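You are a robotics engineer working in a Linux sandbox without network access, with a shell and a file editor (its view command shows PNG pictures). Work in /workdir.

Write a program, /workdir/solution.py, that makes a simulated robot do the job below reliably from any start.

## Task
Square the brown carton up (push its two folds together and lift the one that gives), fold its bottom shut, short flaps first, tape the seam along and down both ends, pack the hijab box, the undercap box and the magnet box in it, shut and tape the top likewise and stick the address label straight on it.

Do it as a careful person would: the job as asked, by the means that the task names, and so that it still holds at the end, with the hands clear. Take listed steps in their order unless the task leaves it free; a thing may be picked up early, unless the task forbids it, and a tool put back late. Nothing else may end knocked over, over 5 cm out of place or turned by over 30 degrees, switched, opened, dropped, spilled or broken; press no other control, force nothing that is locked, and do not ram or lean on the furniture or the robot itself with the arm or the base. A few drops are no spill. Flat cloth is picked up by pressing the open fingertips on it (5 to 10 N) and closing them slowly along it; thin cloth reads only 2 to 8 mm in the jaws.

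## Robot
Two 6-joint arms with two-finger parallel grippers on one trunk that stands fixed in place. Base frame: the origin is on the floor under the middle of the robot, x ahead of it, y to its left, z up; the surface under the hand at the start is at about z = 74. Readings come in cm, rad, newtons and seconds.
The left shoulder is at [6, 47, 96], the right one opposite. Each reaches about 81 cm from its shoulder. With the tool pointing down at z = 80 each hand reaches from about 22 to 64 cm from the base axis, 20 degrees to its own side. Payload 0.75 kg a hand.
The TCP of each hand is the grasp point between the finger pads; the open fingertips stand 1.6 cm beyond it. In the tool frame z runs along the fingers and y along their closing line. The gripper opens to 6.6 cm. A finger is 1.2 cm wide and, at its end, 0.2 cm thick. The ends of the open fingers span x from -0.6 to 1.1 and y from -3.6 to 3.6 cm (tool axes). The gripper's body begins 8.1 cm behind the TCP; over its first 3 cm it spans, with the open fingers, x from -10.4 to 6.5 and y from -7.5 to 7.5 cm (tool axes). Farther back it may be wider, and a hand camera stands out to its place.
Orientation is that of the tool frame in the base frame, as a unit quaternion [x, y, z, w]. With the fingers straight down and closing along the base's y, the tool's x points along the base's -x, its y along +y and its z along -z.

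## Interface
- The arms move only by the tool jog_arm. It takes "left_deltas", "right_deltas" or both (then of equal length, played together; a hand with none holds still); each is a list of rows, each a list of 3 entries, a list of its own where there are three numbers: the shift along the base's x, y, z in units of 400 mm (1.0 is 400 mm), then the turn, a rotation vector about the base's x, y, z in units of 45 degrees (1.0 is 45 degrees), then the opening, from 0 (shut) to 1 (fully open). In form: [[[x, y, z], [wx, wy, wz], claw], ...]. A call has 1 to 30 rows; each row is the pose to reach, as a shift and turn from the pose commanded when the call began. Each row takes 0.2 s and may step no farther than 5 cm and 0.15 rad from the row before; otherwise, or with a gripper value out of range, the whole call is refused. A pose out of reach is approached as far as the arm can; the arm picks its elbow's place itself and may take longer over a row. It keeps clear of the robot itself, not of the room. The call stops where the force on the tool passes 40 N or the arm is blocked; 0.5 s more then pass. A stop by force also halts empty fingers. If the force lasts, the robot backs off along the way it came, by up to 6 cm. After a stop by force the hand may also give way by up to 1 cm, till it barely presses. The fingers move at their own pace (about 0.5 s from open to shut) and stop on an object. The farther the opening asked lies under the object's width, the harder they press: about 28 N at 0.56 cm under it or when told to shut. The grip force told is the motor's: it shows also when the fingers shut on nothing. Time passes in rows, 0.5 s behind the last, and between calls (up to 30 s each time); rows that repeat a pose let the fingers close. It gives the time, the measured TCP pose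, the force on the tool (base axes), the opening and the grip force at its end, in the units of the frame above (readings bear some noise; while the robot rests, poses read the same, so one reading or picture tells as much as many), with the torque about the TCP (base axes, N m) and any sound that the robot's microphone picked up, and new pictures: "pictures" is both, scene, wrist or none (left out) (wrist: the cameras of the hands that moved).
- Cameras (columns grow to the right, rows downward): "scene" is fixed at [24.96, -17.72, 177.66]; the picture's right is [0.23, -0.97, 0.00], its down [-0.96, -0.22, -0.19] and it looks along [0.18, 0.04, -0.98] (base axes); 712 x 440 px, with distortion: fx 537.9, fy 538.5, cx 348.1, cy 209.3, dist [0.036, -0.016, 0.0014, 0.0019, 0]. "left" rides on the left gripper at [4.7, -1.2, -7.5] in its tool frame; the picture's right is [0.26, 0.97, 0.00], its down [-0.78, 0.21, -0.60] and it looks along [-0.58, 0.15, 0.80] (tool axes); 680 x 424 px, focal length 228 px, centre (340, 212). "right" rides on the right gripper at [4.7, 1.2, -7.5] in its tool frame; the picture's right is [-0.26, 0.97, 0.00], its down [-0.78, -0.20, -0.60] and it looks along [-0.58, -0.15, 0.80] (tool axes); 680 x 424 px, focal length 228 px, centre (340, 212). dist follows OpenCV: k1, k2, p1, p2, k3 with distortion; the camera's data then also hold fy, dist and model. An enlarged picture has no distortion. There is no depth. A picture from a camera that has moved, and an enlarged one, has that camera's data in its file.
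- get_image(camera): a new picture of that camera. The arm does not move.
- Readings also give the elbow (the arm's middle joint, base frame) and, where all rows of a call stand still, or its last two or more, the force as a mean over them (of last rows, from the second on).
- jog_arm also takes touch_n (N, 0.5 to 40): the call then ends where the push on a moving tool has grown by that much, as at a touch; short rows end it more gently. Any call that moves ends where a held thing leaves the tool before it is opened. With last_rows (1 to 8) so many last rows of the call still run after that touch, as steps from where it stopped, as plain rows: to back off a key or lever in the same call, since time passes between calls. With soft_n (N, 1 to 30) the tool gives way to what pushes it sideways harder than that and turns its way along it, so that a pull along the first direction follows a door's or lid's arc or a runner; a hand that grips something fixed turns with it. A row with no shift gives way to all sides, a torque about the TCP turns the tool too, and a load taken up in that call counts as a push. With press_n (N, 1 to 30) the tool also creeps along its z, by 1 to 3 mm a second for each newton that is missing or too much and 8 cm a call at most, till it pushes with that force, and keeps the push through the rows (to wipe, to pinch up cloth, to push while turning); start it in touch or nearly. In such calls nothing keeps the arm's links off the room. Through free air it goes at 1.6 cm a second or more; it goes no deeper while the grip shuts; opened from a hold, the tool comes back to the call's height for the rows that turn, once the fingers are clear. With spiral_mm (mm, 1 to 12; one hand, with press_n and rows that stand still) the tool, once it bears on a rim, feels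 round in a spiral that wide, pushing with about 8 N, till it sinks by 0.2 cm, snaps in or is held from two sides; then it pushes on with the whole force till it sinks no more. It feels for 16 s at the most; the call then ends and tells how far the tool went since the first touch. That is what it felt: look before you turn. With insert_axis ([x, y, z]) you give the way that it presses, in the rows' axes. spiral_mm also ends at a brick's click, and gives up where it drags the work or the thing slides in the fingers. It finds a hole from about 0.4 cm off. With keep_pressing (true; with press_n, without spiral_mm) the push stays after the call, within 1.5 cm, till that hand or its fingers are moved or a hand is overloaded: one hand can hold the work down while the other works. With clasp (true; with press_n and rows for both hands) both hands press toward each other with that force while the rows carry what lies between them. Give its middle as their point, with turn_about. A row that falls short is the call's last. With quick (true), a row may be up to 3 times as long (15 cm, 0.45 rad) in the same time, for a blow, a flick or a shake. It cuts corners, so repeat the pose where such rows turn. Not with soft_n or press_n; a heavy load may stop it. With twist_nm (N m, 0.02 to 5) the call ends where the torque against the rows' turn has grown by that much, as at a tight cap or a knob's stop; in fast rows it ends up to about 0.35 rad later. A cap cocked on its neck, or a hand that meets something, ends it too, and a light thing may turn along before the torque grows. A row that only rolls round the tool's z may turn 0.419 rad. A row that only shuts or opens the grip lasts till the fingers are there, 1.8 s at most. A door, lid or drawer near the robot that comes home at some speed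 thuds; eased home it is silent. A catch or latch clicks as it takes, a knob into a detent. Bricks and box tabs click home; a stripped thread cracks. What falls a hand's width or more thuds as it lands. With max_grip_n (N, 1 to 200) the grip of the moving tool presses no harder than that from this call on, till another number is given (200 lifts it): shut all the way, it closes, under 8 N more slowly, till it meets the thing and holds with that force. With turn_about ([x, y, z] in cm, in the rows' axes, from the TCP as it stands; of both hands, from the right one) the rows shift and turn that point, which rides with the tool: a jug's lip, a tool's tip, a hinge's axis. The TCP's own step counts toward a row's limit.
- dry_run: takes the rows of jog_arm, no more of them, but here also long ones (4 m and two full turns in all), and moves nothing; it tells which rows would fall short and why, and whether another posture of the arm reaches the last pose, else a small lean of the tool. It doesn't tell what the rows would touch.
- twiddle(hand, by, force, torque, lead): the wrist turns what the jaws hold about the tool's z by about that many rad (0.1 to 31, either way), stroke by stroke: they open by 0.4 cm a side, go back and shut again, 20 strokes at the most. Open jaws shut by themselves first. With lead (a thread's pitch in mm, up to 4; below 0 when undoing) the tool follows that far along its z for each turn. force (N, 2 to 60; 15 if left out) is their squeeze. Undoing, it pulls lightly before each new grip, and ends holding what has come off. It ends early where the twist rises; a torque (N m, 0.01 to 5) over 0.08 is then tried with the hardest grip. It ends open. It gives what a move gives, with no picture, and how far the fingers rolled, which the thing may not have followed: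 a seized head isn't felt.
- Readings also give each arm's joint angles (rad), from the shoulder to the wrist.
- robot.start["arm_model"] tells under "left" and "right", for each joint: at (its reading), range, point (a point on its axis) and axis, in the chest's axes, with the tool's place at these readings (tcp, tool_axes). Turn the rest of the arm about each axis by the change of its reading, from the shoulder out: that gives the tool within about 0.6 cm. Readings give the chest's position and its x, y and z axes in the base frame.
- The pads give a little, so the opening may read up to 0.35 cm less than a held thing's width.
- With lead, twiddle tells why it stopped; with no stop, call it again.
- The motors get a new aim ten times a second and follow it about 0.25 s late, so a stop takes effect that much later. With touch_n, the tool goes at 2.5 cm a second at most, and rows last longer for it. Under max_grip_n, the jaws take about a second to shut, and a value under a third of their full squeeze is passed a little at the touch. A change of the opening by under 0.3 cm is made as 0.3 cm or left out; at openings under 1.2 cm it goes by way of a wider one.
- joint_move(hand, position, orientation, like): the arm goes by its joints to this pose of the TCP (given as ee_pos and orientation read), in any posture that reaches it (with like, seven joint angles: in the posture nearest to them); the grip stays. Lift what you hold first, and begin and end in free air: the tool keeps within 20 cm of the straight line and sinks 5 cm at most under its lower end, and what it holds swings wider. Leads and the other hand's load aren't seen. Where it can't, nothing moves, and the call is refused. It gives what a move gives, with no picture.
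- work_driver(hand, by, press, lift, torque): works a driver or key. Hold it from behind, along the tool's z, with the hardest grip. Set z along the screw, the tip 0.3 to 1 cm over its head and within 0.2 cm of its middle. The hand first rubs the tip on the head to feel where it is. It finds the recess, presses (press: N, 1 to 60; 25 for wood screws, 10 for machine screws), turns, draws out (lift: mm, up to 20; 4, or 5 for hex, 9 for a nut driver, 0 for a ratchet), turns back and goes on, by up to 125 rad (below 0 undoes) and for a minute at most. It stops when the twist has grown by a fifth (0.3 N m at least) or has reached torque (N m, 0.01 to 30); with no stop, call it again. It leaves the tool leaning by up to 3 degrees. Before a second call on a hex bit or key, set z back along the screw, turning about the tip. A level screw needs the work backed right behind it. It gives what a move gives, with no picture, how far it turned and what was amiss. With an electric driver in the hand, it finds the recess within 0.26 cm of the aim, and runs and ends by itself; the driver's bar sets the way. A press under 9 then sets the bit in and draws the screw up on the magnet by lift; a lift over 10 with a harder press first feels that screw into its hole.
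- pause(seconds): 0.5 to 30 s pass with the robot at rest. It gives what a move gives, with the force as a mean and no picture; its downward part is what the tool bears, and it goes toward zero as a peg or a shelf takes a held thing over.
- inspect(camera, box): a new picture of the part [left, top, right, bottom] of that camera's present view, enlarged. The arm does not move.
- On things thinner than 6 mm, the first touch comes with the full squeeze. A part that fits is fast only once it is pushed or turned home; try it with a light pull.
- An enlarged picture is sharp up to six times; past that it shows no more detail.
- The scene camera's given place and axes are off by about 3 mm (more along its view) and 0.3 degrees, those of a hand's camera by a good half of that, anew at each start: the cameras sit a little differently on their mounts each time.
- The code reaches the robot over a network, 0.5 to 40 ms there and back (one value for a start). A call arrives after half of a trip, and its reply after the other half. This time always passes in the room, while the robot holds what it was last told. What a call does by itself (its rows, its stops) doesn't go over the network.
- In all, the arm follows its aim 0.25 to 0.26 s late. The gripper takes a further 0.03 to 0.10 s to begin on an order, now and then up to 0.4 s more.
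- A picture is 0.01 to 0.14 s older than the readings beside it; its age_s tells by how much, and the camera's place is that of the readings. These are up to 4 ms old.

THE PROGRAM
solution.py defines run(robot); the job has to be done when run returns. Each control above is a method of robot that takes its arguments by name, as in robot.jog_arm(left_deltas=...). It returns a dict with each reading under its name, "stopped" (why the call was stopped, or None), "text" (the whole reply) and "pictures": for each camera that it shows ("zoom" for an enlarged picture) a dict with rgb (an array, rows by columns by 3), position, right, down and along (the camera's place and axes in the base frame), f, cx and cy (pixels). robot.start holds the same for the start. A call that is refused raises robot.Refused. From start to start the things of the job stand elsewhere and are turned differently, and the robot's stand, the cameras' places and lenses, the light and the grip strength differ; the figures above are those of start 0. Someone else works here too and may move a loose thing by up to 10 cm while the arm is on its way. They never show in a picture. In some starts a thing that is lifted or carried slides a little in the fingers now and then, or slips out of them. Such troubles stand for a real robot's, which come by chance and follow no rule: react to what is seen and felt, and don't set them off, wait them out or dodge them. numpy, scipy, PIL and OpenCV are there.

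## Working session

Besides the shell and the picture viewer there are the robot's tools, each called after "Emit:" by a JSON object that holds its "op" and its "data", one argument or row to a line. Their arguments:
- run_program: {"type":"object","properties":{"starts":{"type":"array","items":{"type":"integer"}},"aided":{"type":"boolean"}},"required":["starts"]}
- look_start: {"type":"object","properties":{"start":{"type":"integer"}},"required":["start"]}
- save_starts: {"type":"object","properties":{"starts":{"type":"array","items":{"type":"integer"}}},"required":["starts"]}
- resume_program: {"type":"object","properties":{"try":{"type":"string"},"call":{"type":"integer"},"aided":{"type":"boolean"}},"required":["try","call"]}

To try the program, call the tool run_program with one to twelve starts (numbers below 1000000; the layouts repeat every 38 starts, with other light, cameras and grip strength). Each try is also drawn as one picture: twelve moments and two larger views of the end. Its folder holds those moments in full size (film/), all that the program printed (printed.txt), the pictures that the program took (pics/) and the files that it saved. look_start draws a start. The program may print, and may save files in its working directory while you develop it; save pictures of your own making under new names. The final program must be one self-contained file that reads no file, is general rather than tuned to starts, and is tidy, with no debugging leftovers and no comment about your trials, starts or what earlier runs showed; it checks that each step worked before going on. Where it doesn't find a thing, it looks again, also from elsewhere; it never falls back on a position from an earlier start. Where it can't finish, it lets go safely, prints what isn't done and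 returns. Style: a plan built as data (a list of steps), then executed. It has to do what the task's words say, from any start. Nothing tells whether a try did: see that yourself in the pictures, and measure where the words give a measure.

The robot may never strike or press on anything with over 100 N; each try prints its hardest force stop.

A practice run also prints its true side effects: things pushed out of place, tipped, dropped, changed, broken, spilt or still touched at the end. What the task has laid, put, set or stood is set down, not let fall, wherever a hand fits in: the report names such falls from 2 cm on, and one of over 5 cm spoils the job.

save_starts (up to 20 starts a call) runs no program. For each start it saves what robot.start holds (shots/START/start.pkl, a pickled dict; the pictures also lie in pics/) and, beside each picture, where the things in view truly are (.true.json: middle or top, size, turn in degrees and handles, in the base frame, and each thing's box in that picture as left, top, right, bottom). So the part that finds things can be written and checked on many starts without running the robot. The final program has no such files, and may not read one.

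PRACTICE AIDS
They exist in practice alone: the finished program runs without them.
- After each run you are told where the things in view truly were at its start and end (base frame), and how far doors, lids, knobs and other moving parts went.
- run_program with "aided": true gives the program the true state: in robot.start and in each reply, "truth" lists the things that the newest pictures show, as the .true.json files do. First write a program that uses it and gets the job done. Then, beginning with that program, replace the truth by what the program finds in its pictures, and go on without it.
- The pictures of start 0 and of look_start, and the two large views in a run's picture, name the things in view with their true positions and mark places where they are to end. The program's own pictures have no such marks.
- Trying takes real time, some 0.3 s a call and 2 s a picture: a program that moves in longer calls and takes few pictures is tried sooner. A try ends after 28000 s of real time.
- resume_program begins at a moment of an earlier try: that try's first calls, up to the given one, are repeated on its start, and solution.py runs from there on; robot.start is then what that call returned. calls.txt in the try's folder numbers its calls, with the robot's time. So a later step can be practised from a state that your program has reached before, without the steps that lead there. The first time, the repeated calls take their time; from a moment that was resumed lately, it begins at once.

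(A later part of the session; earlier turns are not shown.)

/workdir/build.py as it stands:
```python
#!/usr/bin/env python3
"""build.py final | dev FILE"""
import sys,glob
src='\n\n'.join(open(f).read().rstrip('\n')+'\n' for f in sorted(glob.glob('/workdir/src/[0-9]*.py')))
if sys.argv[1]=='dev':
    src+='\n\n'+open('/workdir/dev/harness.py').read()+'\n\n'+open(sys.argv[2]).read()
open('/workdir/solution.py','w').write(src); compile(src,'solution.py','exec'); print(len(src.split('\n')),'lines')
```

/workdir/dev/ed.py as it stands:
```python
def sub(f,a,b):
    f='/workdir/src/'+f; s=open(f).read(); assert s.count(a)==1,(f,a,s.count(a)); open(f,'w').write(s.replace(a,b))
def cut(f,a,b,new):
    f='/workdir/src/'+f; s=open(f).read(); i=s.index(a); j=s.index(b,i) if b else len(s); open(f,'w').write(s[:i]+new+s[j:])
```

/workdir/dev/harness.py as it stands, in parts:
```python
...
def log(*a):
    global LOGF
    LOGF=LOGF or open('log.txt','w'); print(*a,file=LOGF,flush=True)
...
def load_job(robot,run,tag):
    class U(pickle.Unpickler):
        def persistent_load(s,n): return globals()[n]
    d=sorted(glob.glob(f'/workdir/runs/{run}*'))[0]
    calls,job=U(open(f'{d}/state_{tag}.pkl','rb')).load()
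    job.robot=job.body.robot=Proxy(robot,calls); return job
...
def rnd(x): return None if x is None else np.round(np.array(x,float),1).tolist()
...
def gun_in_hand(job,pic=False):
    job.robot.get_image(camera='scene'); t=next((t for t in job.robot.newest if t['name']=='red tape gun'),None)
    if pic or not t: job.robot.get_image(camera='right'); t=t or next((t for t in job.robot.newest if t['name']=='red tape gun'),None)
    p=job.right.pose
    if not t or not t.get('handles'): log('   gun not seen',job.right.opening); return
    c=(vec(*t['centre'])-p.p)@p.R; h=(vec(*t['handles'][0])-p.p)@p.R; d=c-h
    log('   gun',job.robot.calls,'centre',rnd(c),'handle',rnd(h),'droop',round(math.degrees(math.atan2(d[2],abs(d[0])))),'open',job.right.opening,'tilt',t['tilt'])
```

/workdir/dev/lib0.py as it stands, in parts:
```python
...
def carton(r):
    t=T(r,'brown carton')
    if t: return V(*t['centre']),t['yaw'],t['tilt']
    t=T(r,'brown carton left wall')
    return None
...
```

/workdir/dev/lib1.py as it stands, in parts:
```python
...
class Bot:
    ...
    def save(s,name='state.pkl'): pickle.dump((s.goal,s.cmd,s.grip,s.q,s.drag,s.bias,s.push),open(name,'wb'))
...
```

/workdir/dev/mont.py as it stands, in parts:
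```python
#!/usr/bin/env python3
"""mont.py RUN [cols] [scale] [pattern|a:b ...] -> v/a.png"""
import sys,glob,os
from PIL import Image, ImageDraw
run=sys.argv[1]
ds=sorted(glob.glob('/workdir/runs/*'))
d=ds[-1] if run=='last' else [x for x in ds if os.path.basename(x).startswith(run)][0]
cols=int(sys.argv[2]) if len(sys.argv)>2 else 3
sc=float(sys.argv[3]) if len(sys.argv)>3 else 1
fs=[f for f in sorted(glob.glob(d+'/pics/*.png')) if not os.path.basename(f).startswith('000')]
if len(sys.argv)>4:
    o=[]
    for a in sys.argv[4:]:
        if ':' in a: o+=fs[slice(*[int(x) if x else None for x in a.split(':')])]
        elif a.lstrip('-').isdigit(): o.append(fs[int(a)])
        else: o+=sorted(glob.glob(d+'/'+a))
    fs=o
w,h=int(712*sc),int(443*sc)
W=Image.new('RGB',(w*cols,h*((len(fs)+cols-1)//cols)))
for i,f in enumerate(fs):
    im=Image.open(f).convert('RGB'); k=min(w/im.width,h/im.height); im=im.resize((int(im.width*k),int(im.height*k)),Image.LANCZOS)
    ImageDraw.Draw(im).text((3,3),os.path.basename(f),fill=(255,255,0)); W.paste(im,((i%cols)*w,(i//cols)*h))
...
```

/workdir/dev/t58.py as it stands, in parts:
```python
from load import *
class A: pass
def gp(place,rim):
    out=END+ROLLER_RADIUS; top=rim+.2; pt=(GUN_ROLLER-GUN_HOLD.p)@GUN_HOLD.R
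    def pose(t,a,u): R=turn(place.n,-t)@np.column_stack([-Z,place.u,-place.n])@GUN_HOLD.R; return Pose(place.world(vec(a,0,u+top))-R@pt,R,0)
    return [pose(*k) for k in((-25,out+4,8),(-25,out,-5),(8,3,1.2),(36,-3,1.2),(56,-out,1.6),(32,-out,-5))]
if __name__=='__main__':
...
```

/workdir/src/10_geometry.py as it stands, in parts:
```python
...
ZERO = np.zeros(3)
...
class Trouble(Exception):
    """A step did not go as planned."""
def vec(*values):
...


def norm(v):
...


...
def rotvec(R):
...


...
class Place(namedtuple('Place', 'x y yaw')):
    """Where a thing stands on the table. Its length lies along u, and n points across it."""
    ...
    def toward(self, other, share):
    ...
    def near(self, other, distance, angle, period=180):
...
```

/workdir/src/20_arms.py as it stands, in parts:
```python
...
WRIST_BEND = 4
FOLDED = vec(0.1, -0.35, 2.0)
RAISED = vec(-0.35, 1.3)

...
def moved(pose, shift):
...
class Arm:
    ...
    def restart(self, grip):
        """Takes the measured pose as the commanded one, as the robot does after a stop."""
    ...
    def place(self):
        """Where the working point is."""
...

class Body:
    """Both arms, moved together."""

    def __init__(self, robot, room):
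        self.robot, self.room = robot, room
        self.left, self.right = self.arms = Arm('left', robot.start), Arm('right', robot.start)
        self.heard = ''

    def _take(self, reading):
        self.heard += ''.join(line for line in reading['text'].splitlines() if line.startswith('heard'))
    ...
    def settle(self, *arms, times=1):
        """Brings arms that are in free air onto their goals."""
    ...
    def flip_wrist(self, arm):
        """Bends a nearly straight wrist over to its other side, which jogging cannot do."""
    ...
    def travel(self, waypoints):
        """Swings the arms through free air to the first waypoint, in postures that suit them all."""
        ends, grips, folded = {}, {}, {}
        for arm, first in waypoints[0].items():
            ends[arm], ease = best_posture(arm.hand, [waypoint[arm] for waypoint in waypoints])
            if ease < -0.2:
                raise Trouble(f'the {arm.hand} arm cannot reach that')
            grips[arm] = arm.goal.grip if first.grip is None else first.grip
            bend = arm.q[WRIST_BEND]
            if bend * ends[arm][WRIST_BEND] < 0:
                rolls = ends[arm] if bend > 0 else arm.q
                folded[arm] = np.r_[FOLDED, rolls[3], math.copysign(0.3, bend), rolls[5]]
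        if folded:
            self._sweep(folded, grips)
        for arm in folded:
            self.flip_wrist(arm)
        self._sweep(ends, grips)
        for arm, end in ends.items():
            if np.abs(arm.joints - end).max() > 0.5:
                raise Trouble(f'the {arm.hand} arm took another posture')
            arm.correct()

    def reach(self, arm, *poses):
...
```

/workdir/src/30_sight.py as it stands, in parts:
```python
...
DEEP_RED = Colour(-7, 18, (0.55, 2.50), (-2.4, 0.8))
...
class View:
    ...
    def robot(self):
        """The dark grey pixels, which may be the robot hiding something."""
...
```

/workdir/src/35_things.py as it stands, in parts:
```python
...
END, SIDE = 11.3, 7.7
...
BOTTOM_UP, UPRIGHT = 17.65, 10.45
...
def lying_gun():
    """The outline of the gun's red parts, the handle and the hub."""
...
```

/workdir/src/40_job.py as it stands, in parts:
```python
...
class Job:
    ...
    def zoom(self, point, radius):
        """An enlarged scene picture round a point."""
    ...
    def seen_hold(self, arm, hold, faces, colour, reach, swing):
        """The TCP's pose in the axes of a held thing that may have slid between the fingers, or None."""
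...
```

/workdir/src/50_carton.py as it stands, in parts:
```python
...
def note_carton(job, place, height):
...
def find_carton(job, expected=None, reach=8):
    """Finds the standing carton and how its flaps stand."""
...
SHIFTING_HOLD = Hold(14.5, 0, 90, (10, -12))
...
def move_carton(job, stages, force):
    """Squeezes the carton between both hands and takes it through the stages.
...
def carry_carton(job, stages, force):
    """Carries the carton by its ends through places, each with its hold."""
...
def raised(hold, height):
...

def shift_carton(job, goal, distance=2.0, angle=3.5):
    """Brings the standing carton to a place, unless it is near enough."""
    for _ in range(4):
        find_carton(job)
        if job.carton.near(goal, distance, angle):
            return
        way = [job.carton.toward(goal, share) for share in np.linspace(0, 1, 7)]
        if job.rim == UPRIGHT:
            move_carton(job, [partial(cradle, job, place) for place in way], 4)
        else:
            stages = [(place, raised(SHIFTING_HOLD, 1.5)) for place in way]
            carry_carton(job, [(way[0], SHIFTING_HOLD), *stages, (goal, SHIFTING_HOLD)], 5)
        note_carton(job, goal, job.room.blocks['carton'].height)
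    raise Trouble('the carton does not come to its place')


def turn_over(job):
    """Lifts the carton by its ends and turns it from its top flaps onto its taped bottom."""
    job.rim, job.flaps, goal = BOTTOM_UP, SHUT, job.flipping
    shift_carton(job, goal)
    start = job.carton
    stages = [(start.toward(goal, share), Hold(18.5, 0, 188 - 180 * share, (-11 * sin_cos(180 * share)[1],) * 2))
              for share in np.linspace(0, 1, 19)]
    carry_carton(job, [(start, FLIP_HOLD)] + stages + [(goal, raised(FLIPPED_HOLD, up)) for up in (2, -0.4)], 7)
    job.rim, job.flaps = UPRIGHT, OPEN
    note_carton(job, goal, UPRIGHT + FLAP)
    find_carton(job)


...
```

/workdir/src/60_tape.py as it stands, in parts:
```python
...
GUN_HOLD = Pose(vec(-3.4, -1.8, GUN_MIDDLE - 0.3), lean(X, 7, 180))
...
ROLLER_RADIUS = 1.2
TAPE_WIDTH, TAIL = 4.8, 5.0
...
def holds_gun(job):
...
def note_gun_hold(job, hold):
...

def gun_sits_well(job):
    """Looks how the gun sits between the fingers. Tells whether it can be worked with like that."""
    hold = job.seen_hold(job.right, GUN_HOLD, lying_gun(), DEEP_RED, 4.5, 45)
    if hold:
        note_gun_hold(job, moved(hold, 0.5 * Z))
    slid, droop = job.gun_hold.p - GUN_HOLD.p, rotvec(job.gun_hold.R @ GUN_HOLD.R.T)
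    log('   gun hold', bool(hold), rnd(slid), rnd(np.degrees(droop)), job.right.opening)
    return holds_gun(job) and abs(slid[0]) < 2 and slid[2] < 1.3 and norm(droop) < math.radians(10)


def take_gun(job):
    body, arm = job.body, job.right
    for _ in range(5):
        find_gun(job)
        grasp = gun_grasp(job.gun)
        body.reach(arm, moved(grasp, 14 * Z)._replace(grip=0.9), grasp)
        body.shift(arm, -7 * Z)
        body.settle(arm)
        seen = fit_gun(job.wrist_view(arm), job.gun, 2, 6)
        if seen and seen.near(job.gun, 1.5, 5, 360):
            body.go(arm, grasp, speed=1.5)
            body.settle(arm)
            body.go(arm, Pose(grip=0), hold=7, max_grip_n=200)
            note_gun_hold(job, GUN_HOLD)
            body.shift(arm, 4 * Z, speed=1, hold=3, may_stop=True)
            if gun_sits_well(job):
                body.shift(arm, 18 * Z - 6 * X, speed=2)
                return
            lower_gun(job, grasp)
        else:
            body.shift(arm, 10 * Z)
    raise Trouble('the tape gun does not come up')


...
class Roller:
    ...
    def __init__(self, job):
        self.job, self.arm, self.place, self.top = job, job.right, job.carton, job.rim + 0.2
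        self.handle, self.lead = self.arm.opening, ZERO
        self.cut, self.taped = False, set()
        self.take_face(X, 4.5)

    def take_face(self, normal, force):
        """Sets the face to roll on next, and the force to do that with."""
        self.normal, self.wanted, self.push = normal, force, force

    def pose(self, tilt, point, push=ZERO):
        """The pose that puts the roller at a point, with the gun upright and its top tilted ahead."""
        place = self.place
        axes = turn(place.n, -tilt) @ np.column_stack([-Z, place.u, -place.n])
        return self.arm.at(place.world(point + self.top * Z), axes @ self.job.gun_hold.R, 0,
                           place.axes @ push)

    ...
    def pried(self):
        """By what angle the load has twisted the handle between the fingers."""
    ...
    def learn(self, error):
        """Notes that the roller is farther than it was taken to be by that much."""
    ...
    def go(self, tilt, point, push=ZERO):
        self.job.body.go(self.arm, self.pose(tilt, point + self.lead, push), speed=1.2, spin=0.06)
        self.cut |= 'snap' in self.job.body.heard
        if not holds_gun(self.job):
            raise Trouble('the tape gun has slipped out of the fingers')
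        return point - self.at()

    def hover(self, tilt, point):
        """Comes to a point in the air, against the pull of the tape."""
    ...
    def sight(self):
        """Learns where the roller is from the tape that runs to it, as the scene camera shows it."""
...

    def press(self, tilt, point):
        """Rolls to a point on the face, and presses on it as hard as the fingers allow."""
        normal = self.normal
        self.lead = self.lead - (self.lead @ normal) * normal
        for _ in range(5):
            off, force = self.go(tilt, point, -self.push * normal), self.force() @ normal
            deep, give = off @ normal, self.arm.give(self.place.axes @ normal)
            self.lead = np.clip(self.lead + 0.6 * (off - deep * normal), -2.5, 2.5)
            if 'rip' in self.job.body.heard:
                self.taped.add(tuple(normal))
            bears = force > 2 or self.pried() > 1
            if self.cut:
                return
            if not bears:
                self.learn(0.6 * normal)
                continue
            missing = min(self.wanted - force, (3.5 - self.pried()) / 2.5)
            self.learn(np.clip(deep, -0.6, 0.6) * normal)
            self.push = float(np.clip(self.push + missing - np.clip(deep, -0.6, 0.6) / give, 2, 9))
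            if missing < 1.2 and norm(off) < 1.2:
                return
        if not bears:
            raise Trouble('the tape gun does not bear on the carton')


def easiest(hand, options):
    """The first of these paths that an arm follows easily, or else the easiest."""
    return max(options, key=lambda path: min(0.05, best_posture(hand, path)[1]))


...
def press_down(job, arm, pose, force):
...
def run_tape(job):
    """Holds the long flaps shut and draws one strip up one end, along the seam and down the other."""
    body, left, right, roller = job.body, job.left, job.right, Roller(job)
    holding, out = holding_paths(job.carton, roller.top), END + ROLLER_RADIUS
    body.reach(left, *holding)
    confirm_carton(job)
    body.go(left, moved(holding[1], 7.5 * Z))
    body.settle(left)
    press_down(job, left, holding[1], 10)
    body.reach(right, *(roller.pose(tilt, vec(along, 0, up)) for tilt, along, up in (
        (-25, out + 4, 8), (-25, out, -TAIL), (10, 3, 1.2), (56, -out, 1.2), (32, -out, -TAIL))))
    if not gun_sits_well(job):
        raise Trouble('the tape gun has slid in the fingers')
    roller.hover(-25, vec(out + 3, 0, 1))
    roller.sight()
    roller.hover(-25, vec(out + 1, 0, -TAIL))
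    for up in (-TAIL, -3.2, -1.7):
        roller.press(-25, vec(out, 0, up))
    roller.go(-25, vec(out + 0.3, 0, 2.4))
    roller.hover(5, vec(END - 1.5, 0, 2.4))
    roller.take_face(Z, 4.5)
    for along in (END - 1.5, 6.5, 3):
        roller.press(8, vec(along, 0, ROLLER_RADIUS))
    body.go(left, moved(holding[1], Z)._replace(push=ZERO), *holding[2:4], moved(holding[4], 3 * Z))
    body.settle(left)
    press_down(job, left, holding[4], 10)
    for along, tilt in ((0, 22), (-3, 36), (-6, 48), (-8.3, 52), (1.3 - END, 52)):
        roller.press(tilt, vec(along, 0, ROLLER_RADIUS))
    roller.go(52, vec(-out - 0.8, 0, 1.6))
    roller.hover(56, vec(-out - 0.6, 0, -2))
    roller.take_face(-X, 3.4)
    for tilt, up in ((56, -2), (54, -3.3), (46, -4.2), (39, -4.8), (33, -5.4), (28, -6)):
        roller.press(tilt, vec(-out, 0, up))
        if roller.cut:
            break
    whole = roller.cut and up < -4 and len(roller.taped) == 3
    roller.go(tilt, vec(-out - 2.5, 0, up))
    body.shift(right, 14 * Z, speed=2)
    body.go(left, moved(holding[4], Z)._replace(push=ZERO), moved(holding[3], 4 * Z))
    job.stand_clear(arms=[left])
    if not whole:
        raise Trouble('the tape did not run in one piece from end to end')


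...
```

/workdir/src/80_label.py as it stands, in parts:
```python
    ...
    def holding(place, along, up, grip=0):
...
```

```bash
cd /workdir; ./lg
```

```text
/workdir/runs/118_start3
variant 0 0 0.1 [ 0.13 -0.36  1.98  0.5  -0.09 -0.53]
   gun 232 centre [4 -1.7 0.2] handle [-5 0.3 -2.3] droop 15 open 2.18 tilt 108
      [ 0.1  -0.33  2.    0.12  0.08 -0.1 ] 1.3
   gun 235 centre [4.1 -1.9 0.1] handle [-4.9 0.2 -2.3] droop 15 open 2.18 tilt 96
      [ 0.1  -0.33  2.01  0.04 -0.07 -0.01] 1
   gun 238 centre [4.1 -1.9 0.1] handle [-4.9 0.1 -2.2] droop 15 open 2.18 tilt 104
      [ 0.1  -0.32  2.01  0.06  0.08 -0.03] 1
   gun 241 centre [4.1 -1.9 0.2] handle [-4.8 0.2 -2.3] droop 15 open 2.18 tilt 95
      [ 0.1  -0.31  2.02  0.08 -0.06 -0.05] 1
   gun 244 centre [4.1 -1.9 0.2] handle [-4.9 0.2 -2.3] droop 15 open 2.18 tilt 102
variant 0 0 0.3 [ 0.11 -0.34  1.99 -0.03 -0.29  0.02]
   gun 248 centre [4 -2 0.2] handle [-4.9 0.1 -2.3] droop 15 open 2.18 tilt 118
      [ 0.1  -0.33  2.    0.01  0.28 -0.01] 1.5
   gun 251 centre [4.4 -1.9 0.1] handle [-4.5 0.3 -2.3] droop 15 open 2.18 tilt 85
      [ 0.1  -0.33  2.01  0.01 -0.27  0.01] 1.5
   gun 254 centre [4.4 -2 0.2] handle [-4.6 0.2 -2.2] droop 15 open 2.18 tilt 115
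      [ 0.1  -0.32  2.02  0.01  0.27  0.01] 1.4
   gun 257 centre [4.4 -2 0.2] handle [-4.5 0.2 -2.3] droop 15 open 2.18 tilt 83
      [ 0.1  -0.31  2.02  0.01 -0.25  0.02] 1.5
   gun 260 centre [4.4 -2 0.1] handle [-4.5 0.2 -2.3] droop 15 open 2.18 tilt 113
variant 1.63 -2.2 0.1 [ 0.1  -0.34  2.    1.45 -0.07 -2.04]
   gun 264 centre [3.9 -1.7 0.3] handle [-5 0.4 -2.4] droop 17 open 2.18 tilt 98
      [ 0.1  -0.33  2.    1.54  0.07 -2.09] 1
   gun 267 centre [3.9 -1.7 0.3] handle [-5 0.4 -2.4] droop 17 open 2.18 tilt 98
      [ 0.1  -0.33  2.01  1.54 -0.07 -2.07] 1.1
   gun 270 centre [3.8 -1.7 0.3] handle [-5.1 0.4 -2.3] droop 17 open 2.18 tilt 97
      [ 0.1  -0.32  2.01  1.53  0.06 -2.04] 1
   gun 273 centre [3.9 -1.8 0.3] handle [-5.1 0.4 -2.3] droop 16 open 2.18 tilt 97
      [ 0.1  -0.31  2.02  1.52 -0.05 -2.  ] 0.9
   gun 276 centre [3.9 -1.8 0.3] handle [-5 0.4 -2.4] droop 17 open 2.18 tilt 96
variant 1.63 -1.63 0.3 [ 0.1  -0.34  1.99  1.62 -0.27 -1.63]
   gun 280 centre [3.9 -1.7 0.3] handle [-4.9 0.5 -2.3] droop 16 open 2.18 tilt 101
      [ 0.1  -0.33  2.    1.63  0.27 -1.62] 1.4
   gun 283 centre [3.9 -1.6 0.3] handle [-4.9 0.5 -2.4] droop 17 open 2.18 tilt 102
      [ 0.1  -0.33  2.01  1.64 -0.27 -1.62] 1.5
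   gun 286 centre [4.1 -1.6 0.3] handle [-4.9 0.5 -2.3] droop 16 open 2.18 tilt 99
      [ 0.1  -0.32  2.02  1.62  0.26 -1.6 ] 1.4
   gun 289 centre [4 -1.6 0.3] handle [-4.9 0.5 -2.3] droop 16 open 2.18 tilt 100
      [ 0.1  -0.31  2.02  1.63 -0.26 -1.59] 1.4
   gun 292 centre [4 -1.6 0.3] handle [-4.9 0.5 -2.3] droop 16 open 2.18 tilt 97
```

```bash
cd /workdir; cat > dev/r5.py <<'E'
def run(robot):
    job=load_job(robot,'116_start3','s6'); job.body._take(robot.start); a=job.right
    a.restart(0); job.left.restart(1); note_gun_hold(job,GUN_HOLD)
    for i in range(3):
        r=job.robot.pause(seconds=1.3); log(r['right_joint angles'],r['right_gripper_force'],r['right_opening'],r['time'])
    gun_in_hand(job,True)
    for i in range(4):
        try: job.body.flip_wrist(a)
        except Trouble as e: log(e)
        r=job.robot.pause(seconds=0.5); log(r['right_joint angles'],r['right_gripper_force'],r['right_opening'],r['time'])
        gun_in_hand(job,True)
        if not holds_gun(job): break
E
python build.py dev dev/r5.py; grep -h "side eff" runs/103*/*.txt | head
```

```text
2747 lines
```

Emit:
{"op": "resume_program", "data": {
  "try": "116_start3",
  "call": 302,
  "aided": true
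}}

```text
start 3: the program ran to its end; ended at 591 s after 21 calls; force stops 0; side effects: swap gun is still touched; picture: runs/119_start3/film.png
truly, at the start (base frame, cm): brown carton middle [44.0, -15.5, 74.2], turned -90.0 degrees; hijab box middle [32.8, 5.4, 75.9], turned -3.0 degrees; brown carton inside top [39.5, -15.5, 81.8], turned -90.0 degrees; undercap box middle [52.5, 1.5, 75.7], turned -29.0 degrees; magnet box middle [30.3, 22.7, 75.3], turned 153.0 degrees; address label middle [56.0, 14.0, 81.5], turned -90.0 degrees; brown carton left bottom flap middle [35.5, -12.0, 74.8], turned to 0.0 degrees (shut 90.0, open 0.0); brown carton front bottom flap middle [35.1, -15.5, 74.2], turned to 0.0 degrees (shut 90.0, open 0.0); brown carton left wall middle [44.0, -12.0, 74.8], turned to 2.0 degrees (shut 90.0, open 0.0); brown carton back bottom flap middle [35.1, -30.5, 75.1], turned to 0.0 degrees (shut 90.0, open 0.0); rung bracket middle [32.5, 30.5, 76.1], turned -94.0 degrees; rung bracket middle [38.3, 30.5, 76.1], turned -90.0 degrees; brown carton back wall middle [44.0, -30.5, 75.1], turned to 178.0 degrees (shut 90.0, open 0.0); rung bracket middle [44.1, 30.5, 76.1], turned -86.0 degrees; label feeder middle [58.6, 14.0, 77.7], turned -90.0 degrees; brown carton left top flap middle [52.5, -12.0, 74.8], turned to 0.0 degrees (shut 90.0, open 0.0)
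truly, at the end (base frame, cm): brown carton middle [30.5, -10.3, 86.6], turned -53.0 degrees; hijab box middle [44.8, 24.3, 75.9], turned 12.0 degrees; brown carton inside top [36.6, -5.6, 91.1], turned -53.0 degrees; undercap box middle [30.5, 24.2, 75.7], turned -108.0 degrees; magnet box middle [56.9, 25.2, 75.3], turned 87.0 degrees; address label middle [56.0, 14.0, 81.5], turned -90.0 degrees; red tape gun middle [50.8, -51.3, 116.9], turned -82.0 degrees; rung bracket middle [32.5, 30.5, 76.1], turned -94.0 degrees; rung bracket middle [38.3, 30.5, 76.1], turned -90.0 degrees; rung bracket middle [44.1, 30.5, 76.1], turned -86.0 degrees; rung middle [46.5, 35.7, 75.9], turned 0.0 degrees; rung middle [46.5, 40.5, 75.9], turned 0.0 degrees; rung middle [46.5, 45.3, 75.9], turned 0.0 degrees; rung rest middle [46.5, 40.5, 75.0], turned -90.0 degrees; rung bracket middle [49.9, 30.5, 76.1], turned -94.0 degrees; brown carton left wall middle [30.0, 3.1, 86.6], turned to 87.8 degrees (shut 90.0, open 0.0)
truly, parts that move: brown carton left bottom flap turns from 90 (shut) to 0 (open) degrees: 0 at the start, 0 to 0 on the way, 0 at the end; brown carton front bottom flap turns from 90 (shut) to 0 (open) degrees: 0 at the start, 0 to 0 on the way, 0 at the end; brown carton left wall turns from 90 (shut) to 0 (open) degrees: 2 at the start, 2 to 87.8 on the way, 87.8 at the end; brown carton back bottom flap turns from 90 (shut) to 0 (open) degrees: 0 at the start, 0 to 0 on the way, 0 at the end; brown carton back wall turns from 90 (shut) to 0 (open) degrees: 178 at the start, 178 to 178 on the way, 178 at the end; brown carton left top flap turns from 90 (shut) to 0 (open) degrees: 0 at the start, 0 to 0 on the way, 0 at the end
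```

```bash
cd /workdir; ./lg; python dev/mont.py last 2 0.7 'pics/*right.png'
```

```text
/workdir/runs/119_start3
[0.089 -0.337 0 1.997 1.632 -0.264 -2.246] 30.7 2.23 577.4
[0.089 -0.339 0 1.997 1.632 -0.264 -2.246] 30.2 2.23 579.2
[0.089 -0.339 0 1.998 1.632 -0.264 -2.246] 29.9 2.23 581
   gun 233 centre [3.7 -1.6 0.2] handle [-5.3 0.1 -2.4] droop 16 open 2.23 tilt 97
[0.093 -0.33 0 2.002 1.587 0.258 -2.187] 29.9 2.23 583.5
   gun 237 centre [3.5 -1.6 0.3] handle [-5.3 0.2 -2.5] droop 17 open 2.23 tilt 98
[0.091 -0.321 0 2.011 1.59 -0.25 -2.161] 29.9 2.23 586
   gun 241 centre [3.7 -1.5 0.3] handle [-5.3 0.2 -2.4] droop 17 open 2.23 tilt 96
[0.093 -0.316 0 2.019 1.569 0.239 -2.121] 30.5 2.23 588.4
   gun 245 centre [3.6 -1.6 0.3] handle [-5.3 0.3 -2.4] droop 17 open 2.23 tilt 97
[0.089 -0.307 0 2.025 1.59 -0.236 -2.115] 29.9 2.23 590.8
   gun 249 centre [3.6 -1.5 0.3] handle [-5.3 0.3 -2.4] droop 17 open 2.23 tilt 95
/workdir/runs/119_start3 5
```

```bash
cd /workdir; ls runs/117_start3/film | tr '\n' ' '; cat runs/117_start3/calls.txt | tail -7; python - <<'E'
from PIL import Image
im=Image.open('/workdir/runs/117_start3/film.png'); print(im.size); im.thumbnail((1100,1100)); im.save('/workdir/v/a.png')
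E
```

```text
00_0s.png 01_26s.png 02_53s.png 03_83s.png 04_113s.png 05_144s.png 06_201s.png 07_252s.png 08_327s.png 09_418s.png 10_523s.png 11_579s.png 302 575.5 s jog_arm
303 575.6 s get_image
304 575.7 s get_image
305 577.5 s joint_move
306 578.5 s pause
307 578.5 s get_image
308 578.6 s get_image
(1280, 1000)
```

View /workdir/v/a.png

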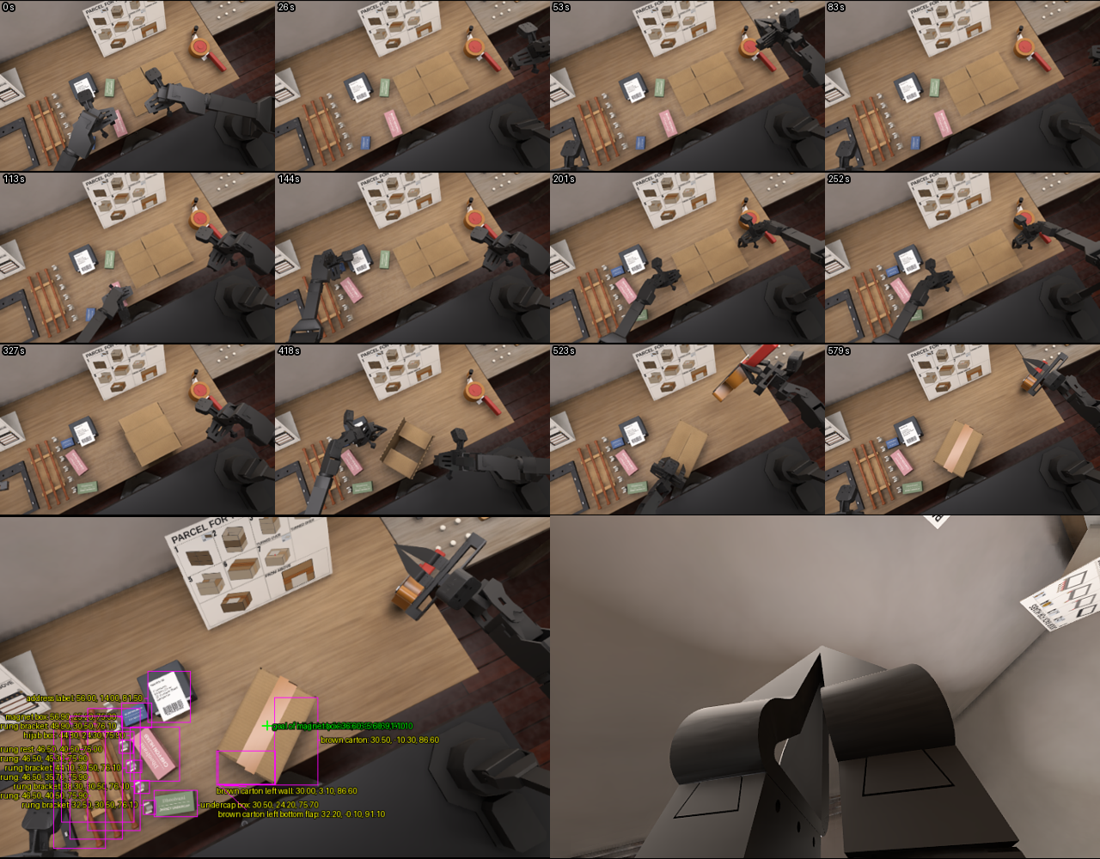

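```bash
cd /workdir; ./gl 116_start4 462 475; echo; ./gl 116_start4 208 222; ls runs/116_start4/pics | awk -F_ '$1>470 && $1<600' | grep png | tr '\n' ' '; python - <<'E'
from PIL import Image
import glob
fs=['116_start1/pics/324_zoom.png','116_start1/pics/298_zoom.png']
for r,lo in (('116_start4',500),):
    fs+=[f[14:] for f in sorted(glob.glob(f'/workdir/runs/{r}/pics/*zoom.png'))][-5:-1]
print(fs)
im=Image.new('RGB',(1068,440))
for i,f in enumerate(fs): im.paste(Image.open('/workdir/runs/'+f).resize((356,220)),(i%3*356,i//3*220))
im.save('/workdir/v/a.png')
E
```

```text
462 [15.5 0 1] -25 0 at [15.7 0.1 0.9] F [0.4 0.8 1.2]   
464 [13.5 0 -5] -25 0 at [13.7 -0.2 -5.3] F [0.2 0.9 0.6]   
465 [12.5 0 -5] -25 4.5 at [13.8 -0.2 -5.7] F [5.1 -0.8 0.6] pry 2  rip
466 [12.5 0 -5] -25 4.7 at [12.9 -0.1 -5.5] F [3.4 3 -3] pry 2  
467 [12.5 0 -3.2] -25 5.6 at [12.4 0.1 -3.4] F [3.7 4.3 -3.2] pry 2  snap rip
468 [12.5 0 -1.7] -25 5.6 at [12.6 0 -1.8] F [3.8 2.7 -1.8] pry 3  
469 [12.8 0 2.4] -25 0 at [13.1 0 3.2] F [0.5 -0.2 1.5]   
470 [9.8 0 2.4] 5 0 at [10 -0.2 2.9] F [-0.1 1.2 0.8]   
471 [9.8 0 2.4] 5 0 at [9.9 0.3 2.8] F [0.2 1.6 2.6]   
472 [9.8 0 1.2] 8 4.5 at [10.2 0.5 1.8] F [0.3 0 6.9]   rip
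473 [6.5 0 1.2] 8 4.5 at [7.6 0.1 1.7] F [1.4 0.1 6.9]   rip
474 [3 0 1.2] 8 4.5 at [3.2 0.1 1.6] F [1.5 -2 6.5]   rip

215 [15.5 0 1] -25 0 at [15.7 0 1] F [0.2 1 0.9]   
217 [13.5 0 -5] -25 0 at [13.6 -0.1 -5.1] F [0.3 0.6 1.2]   
218 [12.5 0 -5] -25 4.5 at [12.4 0.1 -5.1] F [4.2 -1.2 2.1]   
219 [12.5 0 -3.2] -25 4.6 at [12.5 0.2 -3.3] F [3.9 2.7 -0.6]   
220 [12.5 0 -1.7] -25 5.1 at [12.4 0.2 -1.7] F [4.6 3.5 -0.5]   rip
221 [12.8 0 2.4] -25 0 at [13.2 -0.3 2.5] F [0.1 0.6 0.9]   
222 [9.8 0 2.4] 5 0 at [10.4 -0.5 2.4] F [0 0.8 0.5]   
472_zoom.png 473_zoom.png 475_scene.png 479_right.png 484_right.png 487_scene.png 495_right.png 497_zoom.png 533_right.png 547_zoom.png 550_scene.png 554_right.png 559_right.png 562_scene.png 570_right.png 572_zoom.png ['116_start1/pics/324_zoom.png', '116_start1/pics/298_zoom.png', '116_start4/pics/547_zoom.png', '116_start4/pics/572_zoom.png', '116_start4/pics/622_zoom.png', '116_start4/pics/646_zoom.png']
```

View /workdir/v/a.png

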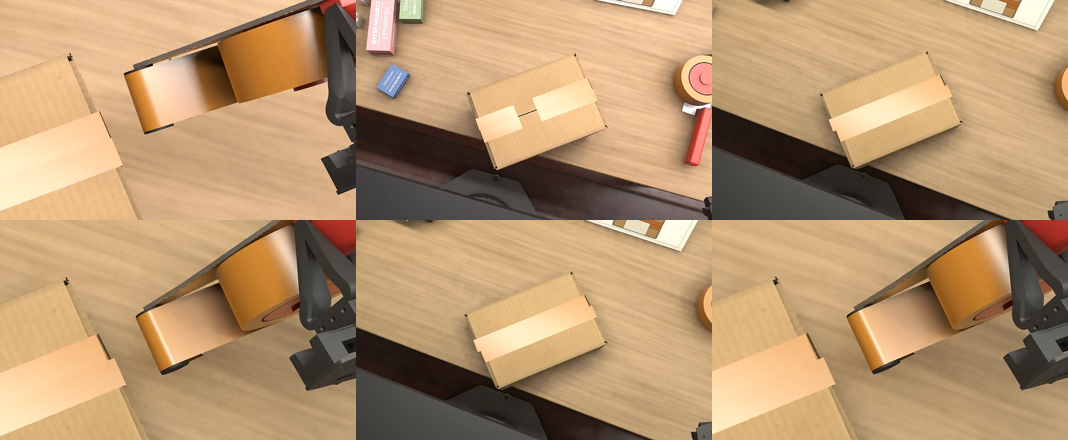

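```bash
cd /workdir/dev; python - <<'E'
from ed import *
sub('20_arms.py',"FOLDED = vec(0.1, -0.35, 2.0)\n","FOLDED, FOLDED_LOW = vec(0.1, -0.35, 2.0), vec(0.15, -0.1, 2.25)\n")
sub('20_arms.py',"""            if bend * ends[arm][WRIST_BEND] < 0:
                rolls = ends[arm] if bend > 0 else arm.q
                folded[arm] = np.r_[FOLDED, rolls[3], math.copysign(0.3, bend), rolls[5]]
""","""            if bend * ends[arm][WRIST_BEND] < 0:
                folded[arm] = flipping_posture(arm, ends[arm] if bend > 0 else arm.q)
""")
sub('20_arms.py','''class Body:
''','''def flipping_posture(arm, rolls):
    """Where an arm bends its wrist over. A heavy thing hangs straight down there, near the table."""
    side = np.sign(arm.q[WRIST_BEND])
    if arm.weight > 2:
        return np.r_[FOLDED_LOW, 0, 0.15 * side, 0]
    return np.r_[FOLDED, rolls[3], 0.3 * side, rolls[5]]


class Body:
''')
cut('60_tape.py','def gun_sits_well','def take_gun','''def gun_sits_well(job, slide=1.3, droop=10):
    """Looks how the gun sits between the fingers. Tells whether it can be worked with like that."""
    hold = job.seen_hold(job.right, GUN_HOLD, lying_gun(), DEEP_RED, 4.5, 45)
    hold = moved(hold, 0.5 * Z) if hold else job.gun_hold
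    along, _, out = hold.p - GUN_HOLD.p
    log('   gun hold', hold is not job.gun_hold, rnd(hold.p - GUN_HOLD.p), rnd(np.degrees(rotvec(hold.R @ GUN_HOLD.R.T))[1]), job.right.opening)
    well = abs(along) < 2 and out < slide and norm(rotvec(hold.R @ GUN_HOLD.R.T)) < math.radians(droop)
    if not well or job.right.pose.R[2, 2] < -0.7:
        note_gun_hold(job, hold)
    return well and holds_gun(job)


''')
sub('60_tape.py',"    if not gun_sits_well(job):\n        raise","    if not gun_sits_well(job, 2.2, 14):\n        raise")
cut('60_tape.py',"    def take_face","    def pose(self, tilt",'''    def take_face(self, normal, force):
        """Sets the face to roll on next, and the force to do that with."""
        self.normal, self.wanted, self.push = normal, force, force - 1

''')
sub('60_tape.py',"self.cut, self.taped = False, set()","self.cuts = 0")
sub('60_tape.py',"self.cut |= 'snap' in self.job.body.heard","self.cuts += self.job.body.heard.count('snap')")
cut('60_tape.py',"    def press(self","def easiest",'''    def press(self, tilt, point):
        """Rolls to a point on the face, and presses on it as hard as the fingers allow."""
        normal, cuts = self.normal, self.cuts
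        self.lead = self.lead - (self.lead @ normal) * normal
        for _ in range(5):
            off, force = self.go(tilt, point, -self.push * normal), self.force() @ normal
            deep, give = off @ normal, self.arm.give(self.place.axes @ normal)
            self.lead = np.clip(self.lead + 0.6 * (off - deep * normal), -2.5, 2.5)
            bears = force > 2 or self.pried() > 1
            if self.cuts > cuts:
                return
            if not bears:
                self.learn(0.6 * normal)
                continue
            missing = min(self.wanted - force, (8 - self.pried()) / 2.5)
            self.learn(np.clip(deep, -0.6, 0.6) * normal)
            self.push = float(np.clip(self.push + missing - np.clip(deep, -0.6, 0.6) / give,
                                      0.7 * self.wanted, 1.5 * self.wanted))
            if missing < 0.25 * self.wanted and norm(off) < 1.2:
                return
        if not bears:
            raise Trouble('the tape gun does not bear on the carton')


''')
cut('60_tape.py',"    body.reach(right, *(roller.pose","    roller.go(tilt, vec(-out - 2.5",'''    body.reach(right, *(roller.pose(tilt, vec(along, 0, up)) for tilt, along, up in (
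        (-32, out + 4, 8), (-32, out, -TAIL), (10, 3, 1.2), (56, -out, 1.2), (32, -out, -TAIL))))
    if not gun_sits_well(job, 2.2, 14):
        raise Trouble('the tape gun has slid in the fingers')
    roller.hover(-32, vec(out + 3, 0, 1))
    roller.sight()
    roller.hover(-32, vec(out + 1, 0, -TAIL))
    for up in (-TAIL, -3.2, -1.7):
        roller.press(-32, vec(out, 0, up))
    roller.go(-25, vec(out + 0.3, 0, 2.4))
    roller.hover(5, vec(END - 1.5, 0, 2.4))
    roller.take_face(Z, 6.5)
    for along in (END - 1.5, 6.5, 3):
        roller.press(8, vec(along, 0, ROLLER_RADIUS))
    body.go(left, moved(holding[1], Z)._replace(push=ZERO), *holding[2:4], moved(holding[4], 3 * Z))
    body.settle(left)
    press_down(job, left, holding[4], 10)
    for along, tilt in ((0.5, 19), (-1.8, 30), (-4, 40), (-6.2, 48), (-8.3, 52), (1.3 - END, 52)):
        roller.press(tilt, vec(along, 0, ROLLER_RADIUS))
    roller.go(52, vec(-out - 0.8, 0, 1.6))
    roller.hover(56, vec(-out - 0.6, 0, -2))
    roller.take_face(-X, 3.5)
    torn = roller.cuts
    for tilt, up in ((56, -2), (54, -3.3), (46, -4.2), (39, -4.8), (33, -5.4), (28, -6)):
        roller.press(tilt, vec(-out, 0, up))
        if roller.cuts > torn:
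            break
    whole = not torn and roller.cuts and up < -4
''')
# yaw feedback in shifts
cut('50_carton.py','def shift_carton','def turn_over','''def shift_carton(job, goal, distance=2.0, angle=3.5):
    """Brings the standing carton to a place, unless it is near enough.

    Each further try aims off by what the last one missed by.
    """
    aim = goal
    find_carton(job)
    for _ in range(3):
        if job.carton.near(goal, distance, angle):
            return
        way = [job.carton.toward(aim, share) for share in np.linspace(0, 1, 7)]
        if job.rim == UPRIGHT:
            move_carton(job, [partial(cradle, job, place) for place in way], 4)
        else:
            stages = [(place, raised(SHIFTING_HOLD, 1.5)) for place in way]
            carry_carton(job, [(way[0], SHIFTING_HOLD), *stages, (aim, SHIFTING_HOLD)], 5)
        note_carton(job, aim, job.room.blocks['carton'].height)
        find_carton(job)
        aim = Place(*(aim + np.clip(np.subtract(goal, job.carton), (-1, -1, -4), (1, 1, 4))))
    if not job.carton.near(goal, distance + 1, angle + 3):
        raise Trouble('the carton does not come to its place')


''')
E
sed -i 's/(-25,out+4,8),(-25,out,-5)/(-32,out+4,8),(-32,out+3,1),(-32,out,-5),(-32,out,-1.7),(-25,out,2.4),(5,9.8,2.4)/' t58.py; python t58.py | awk '{print}' | sed 's/.*\] \[/[/' | head -22; cd ..; ./lg 116_start2 165 | awk '/>> 6/{p=1} p' | grep -v "^   go\|look_cl\|hold_now\|sight" | head -64
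```

```text
[ 0.16  0.01  1.92 -1.21 -0.61  1.63]
[ 0.19  0.11  2.07 -0.91 -0.71  1.28]
[ 0.27  0.21  2.18 -0.65 -0.82  0.99]
[ 0.27  0.13  2.15 -0.72 -0.73  1.09]
[ 0.32 -0.    2.09 -0.81 -0.55  1.12]
[ 0.73 -0.11  2.09  0.26 -0.3  -0.33]
[ 0.98 -0.05  2.06  0.83 -0.45 -0.88]
[ 1.36  0.22  1.8   1.27 -0.82 -1.68]
[ 1.6   0.61  1.29  1.45 -1.04 -2.21]
[ 1.5   0.47  1.61  1.31 -0.94 -1.58]

[ 0.21  0.19  1.96 -0.97 -0.71  1.33]
[ 0.23  0.33  2.05 -0.76 -0.84  1.07]
[ 0.31  0.46  2.11 -0.58 -0.97  0.86]
[ 0.31  0.37  2.11 -0.62 -0.89  0.93]
[ 0.36  0.21  2.11 -0.63 -0.73  0.89]
[ 0.74  0.07  2.15  0.07 -0.53 -0.15]
[ 0.98  0.13  2.12  0.5  -0.61 -0.53]
[ 1.36  0.36  1.85  1.06 -0.85 -1.41]
[ 1.6   0.73  1.34  1.33 -1.03 -2.01]
[ 1.51  0.61  1.63  1.16 -0.96 -1.37]

>> 6 tape the bottom call 206 t=418
   stand ([37.4 -5.6 -54.7] (54 90 50 90 0)) TRUE [36.8 -5.4 -54] {fbf: 53 rbf: 90 rw: 88 bbf: 53} (86.6 90)
   gun hold True [0.1 0 0.4] [0 -0.6 0] 2.18
   confirm [-3.4 -0.3 0] 2 0.55 0.46
XX call 222 Trouble(the carton is no longer where it was) confirm_carton:1338 < run_tape:1965 < tape_seam:2018
   gun hold True [0.1 0 0.4] [0 -0.9 0] 2.18
   stand ([37.3 -5.7 -54.3] (54 90 50 90 0)) TRUE [36.8 -5.4 -54] {fbf: 53 rbf: 90 rw: 88 bbf: 53} (86.6 90)
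   gun hold True [0.1 0 0.6] [-0 1.4 -0] 2.18
   confirm [-6.6 0.1 0] 0 0.57 0.48
XX call 256 Trouble(the carton is no longer where it was) confirm_carton:1338 < run_tape:1965 < tape_seam:2018
   gun hold True [0.1 0 0.6] [0 0.2 -0] 2.18
   stand ([37.3 -5.7 -54.3] (54 90 50 90 0)) TRUE [36.8 -5.4 -54] {fbf: 53 rbf: 90 rw: 88 bbf: 53} (86.6 90)
   gun hold True [-0.3 0 0.6] [0 -0.9 0] 2.18
   confirm [-3.1 0.1 0] 2 0.55 0.49
   gun hold True [-0.4 0 0.7] [-0 1.9 -0] 2.18
   !! call 327  heard: snap
   gun hold True [-0.5 0 0.5] [0 -9 0] 2.21
   stand ([37.3 -5.6 -55.1] (90 90 90 90 0)) TRUE [36.9 -5.5 -54] {rbf: 91 fbf: 90 rw: 88 bbf: 90} (86.6 90)
   seam [[39.3 51.7 55 58.4 61.3 59 60.7 50.6 42.5 28.2 18.3] [44.4 51 52.3 61.8 61.5 62.9 53.2 53.3 46.7 32.8 20.2]]
>> 7 see that the boxes are out of the way call 353 t=653
>> 8 turn the carton over call 358 t=660
   stand ([37.3 -5.5 -55.1] (90 90 90 90 0)) TRUE [36.9 -5.5 -54] {rbf: 91 fbf: 90 rw: 88 bbf: 90} (86.6 90)
   confirm [0.3 0 0] 0 0.68 0.7
XX call 371 Trouble(the hands do not get hold of the carton) move_carton:1590 < carry_carton:1598 < shift_carton:1633 < turn_over:1641
   stand ([37.3 -5.5 -55.4] (90 90 90 90 0)) TRUE [36.8 -5.4 -54] {rbf: 91 fbf: 90 rw: 88} (86.6 90)
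   confirm [0.2 -0 0] 2 0.73 0.73
   stand ([42.6 -7.3 -71.5] (90 90 90 90 0)) TRUE [42 -6.8 -73] {rbf: 91 rw: 88 fbf: 90} (86.6 90)
   confirm [-0.1 0.1 0] 0 0.65 0.64
   stand ([42.4 -7.1 -73.3] (-6 0 0 0 0)) TRUE [42 -6.9 -74] {rtf: 0 btf: 1 rw: 88} (79.2 90)
>> 9 spread the long top flaps call 404 t=752
   stand ([42.2 -7.1 -73] (-6 0 0 0 0)) TRUE [42 -6.9 -74] {rtf: 0 btf: 1 rw: 88} (79.2 90)
   confirm [-0.1 -0.3 0] 0 0.52 0.53
   stand ([37.1 -4.2 -47.5] (0 0 0 0 0)) TRUE [37 -4 -48] {btf: 1} (79.2 90)
   confirm [-0 0.2 0] -2 0.52 0.52
   stand ([36.1 -5.2 -43.6] (-42 0 -54 0 0)) TRUE [35.9 -4.9 -45] {btf: -41 bw: 92} (79.2 90)
>> 10 pack the hijab box call 435 t=820
   stand ([36.1 -5.1 -43.6] (-42 0 -48 0 0)) TRUE [35.9 -4.9 -45] {btf: -41 bw: 92} (79.2 90)
   confirm [-0.1 0.2 0] -1 0.68 0.68
   !! call 439 stopped in row 5 (right hand): F40 
XX call 439 Trouble(the arm stopped (stopped in row 5 (right hand): F40)) move:421 < move_carton:1578 < shift_carton:1630 < pack:2332
   stand ([38.2 -3.4 -44.3] (-72 0 -48 0 0)) TRUE [37.9 -3.1 -45] {btf: -75} (79.2 90)
   confirm [-0 -0.1 0] 0 0.51 0.51
   packed [-0.4 -0.1 0] -1
>> 11 pack the undercap box call 466 t=888
   stand ([38.2 -3.4 -44.5] (-72 0 -48 90 0)) TRUE [37.9 -3.2 -45] {btf: -75} (79.2 90)
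   confirm [-0.1 0 0] 1 0.55 0.55
   packed [0 0.6 0] -1
>> 12 pack the magnet box call 490 t=934
   stand ([38.2 -3.4 -44.5] (-72 0 -48 90 0)) TRUE [37.9 -3.2 -45] {btf: -75} (79.2 90)
   confirm [-0.1 -0 0] 1 0.57 0.56
   packed [0.2 0.1 0] -1
>> 13 fold the short top flaps call 513 t=976
   stand ([38.2 -3.4 -44.3] (-72 0 -48 90 0)) TRUE [37.9 -3.2 -45] {btf: -75} (79.2 90)
   confirm [0.1 -0.1 0] 0 0.68 0.68
   !! call 520 stopped in row 3 (right hand): the held thing left the tool 
   stand ([38.2 -3.4 -44.5] (-78 85 -48 85 0)) TRUE [37.9 -3.2 -45] {btf: -75 rtf: 90 bw: 92} (79.2 90)
>> 14 fold the long top flaps call 525 t=1011
   stand ([38.2 -3.4 -44.5] (-78 85 -48 85 0)) TRUE [37.9 -3.2 -45] {btf: -75 rtf: 90 bw: 92} (79.2 90)
   confirm [0 0.2 0] 1 0.79 0.79
   stand ([36.3 -9.8 -29.4] (-66 90 -60 85 0)) TRUE [36 -9.5 -30] {btf: -74 bw: 92 rtf: 90 ltf: 91 rw: 88} (79.2 90)
XX call 548 Trouble(the long flaps do not fold down) fold_long_flaps:1743
   stand ([36.3 -9.8 -29.4] (-66 90 -60 85 0)) TRUE [36 -9.5 -30] {btf: -74 bw: 92 rtf: 90 ltf: 91 rw: 88} (79.2 90)
   confirm [-0.1 0.1 0] 0 0.77 0.76
   !! call 554 stopped in row 5 (left hand): F40 
```

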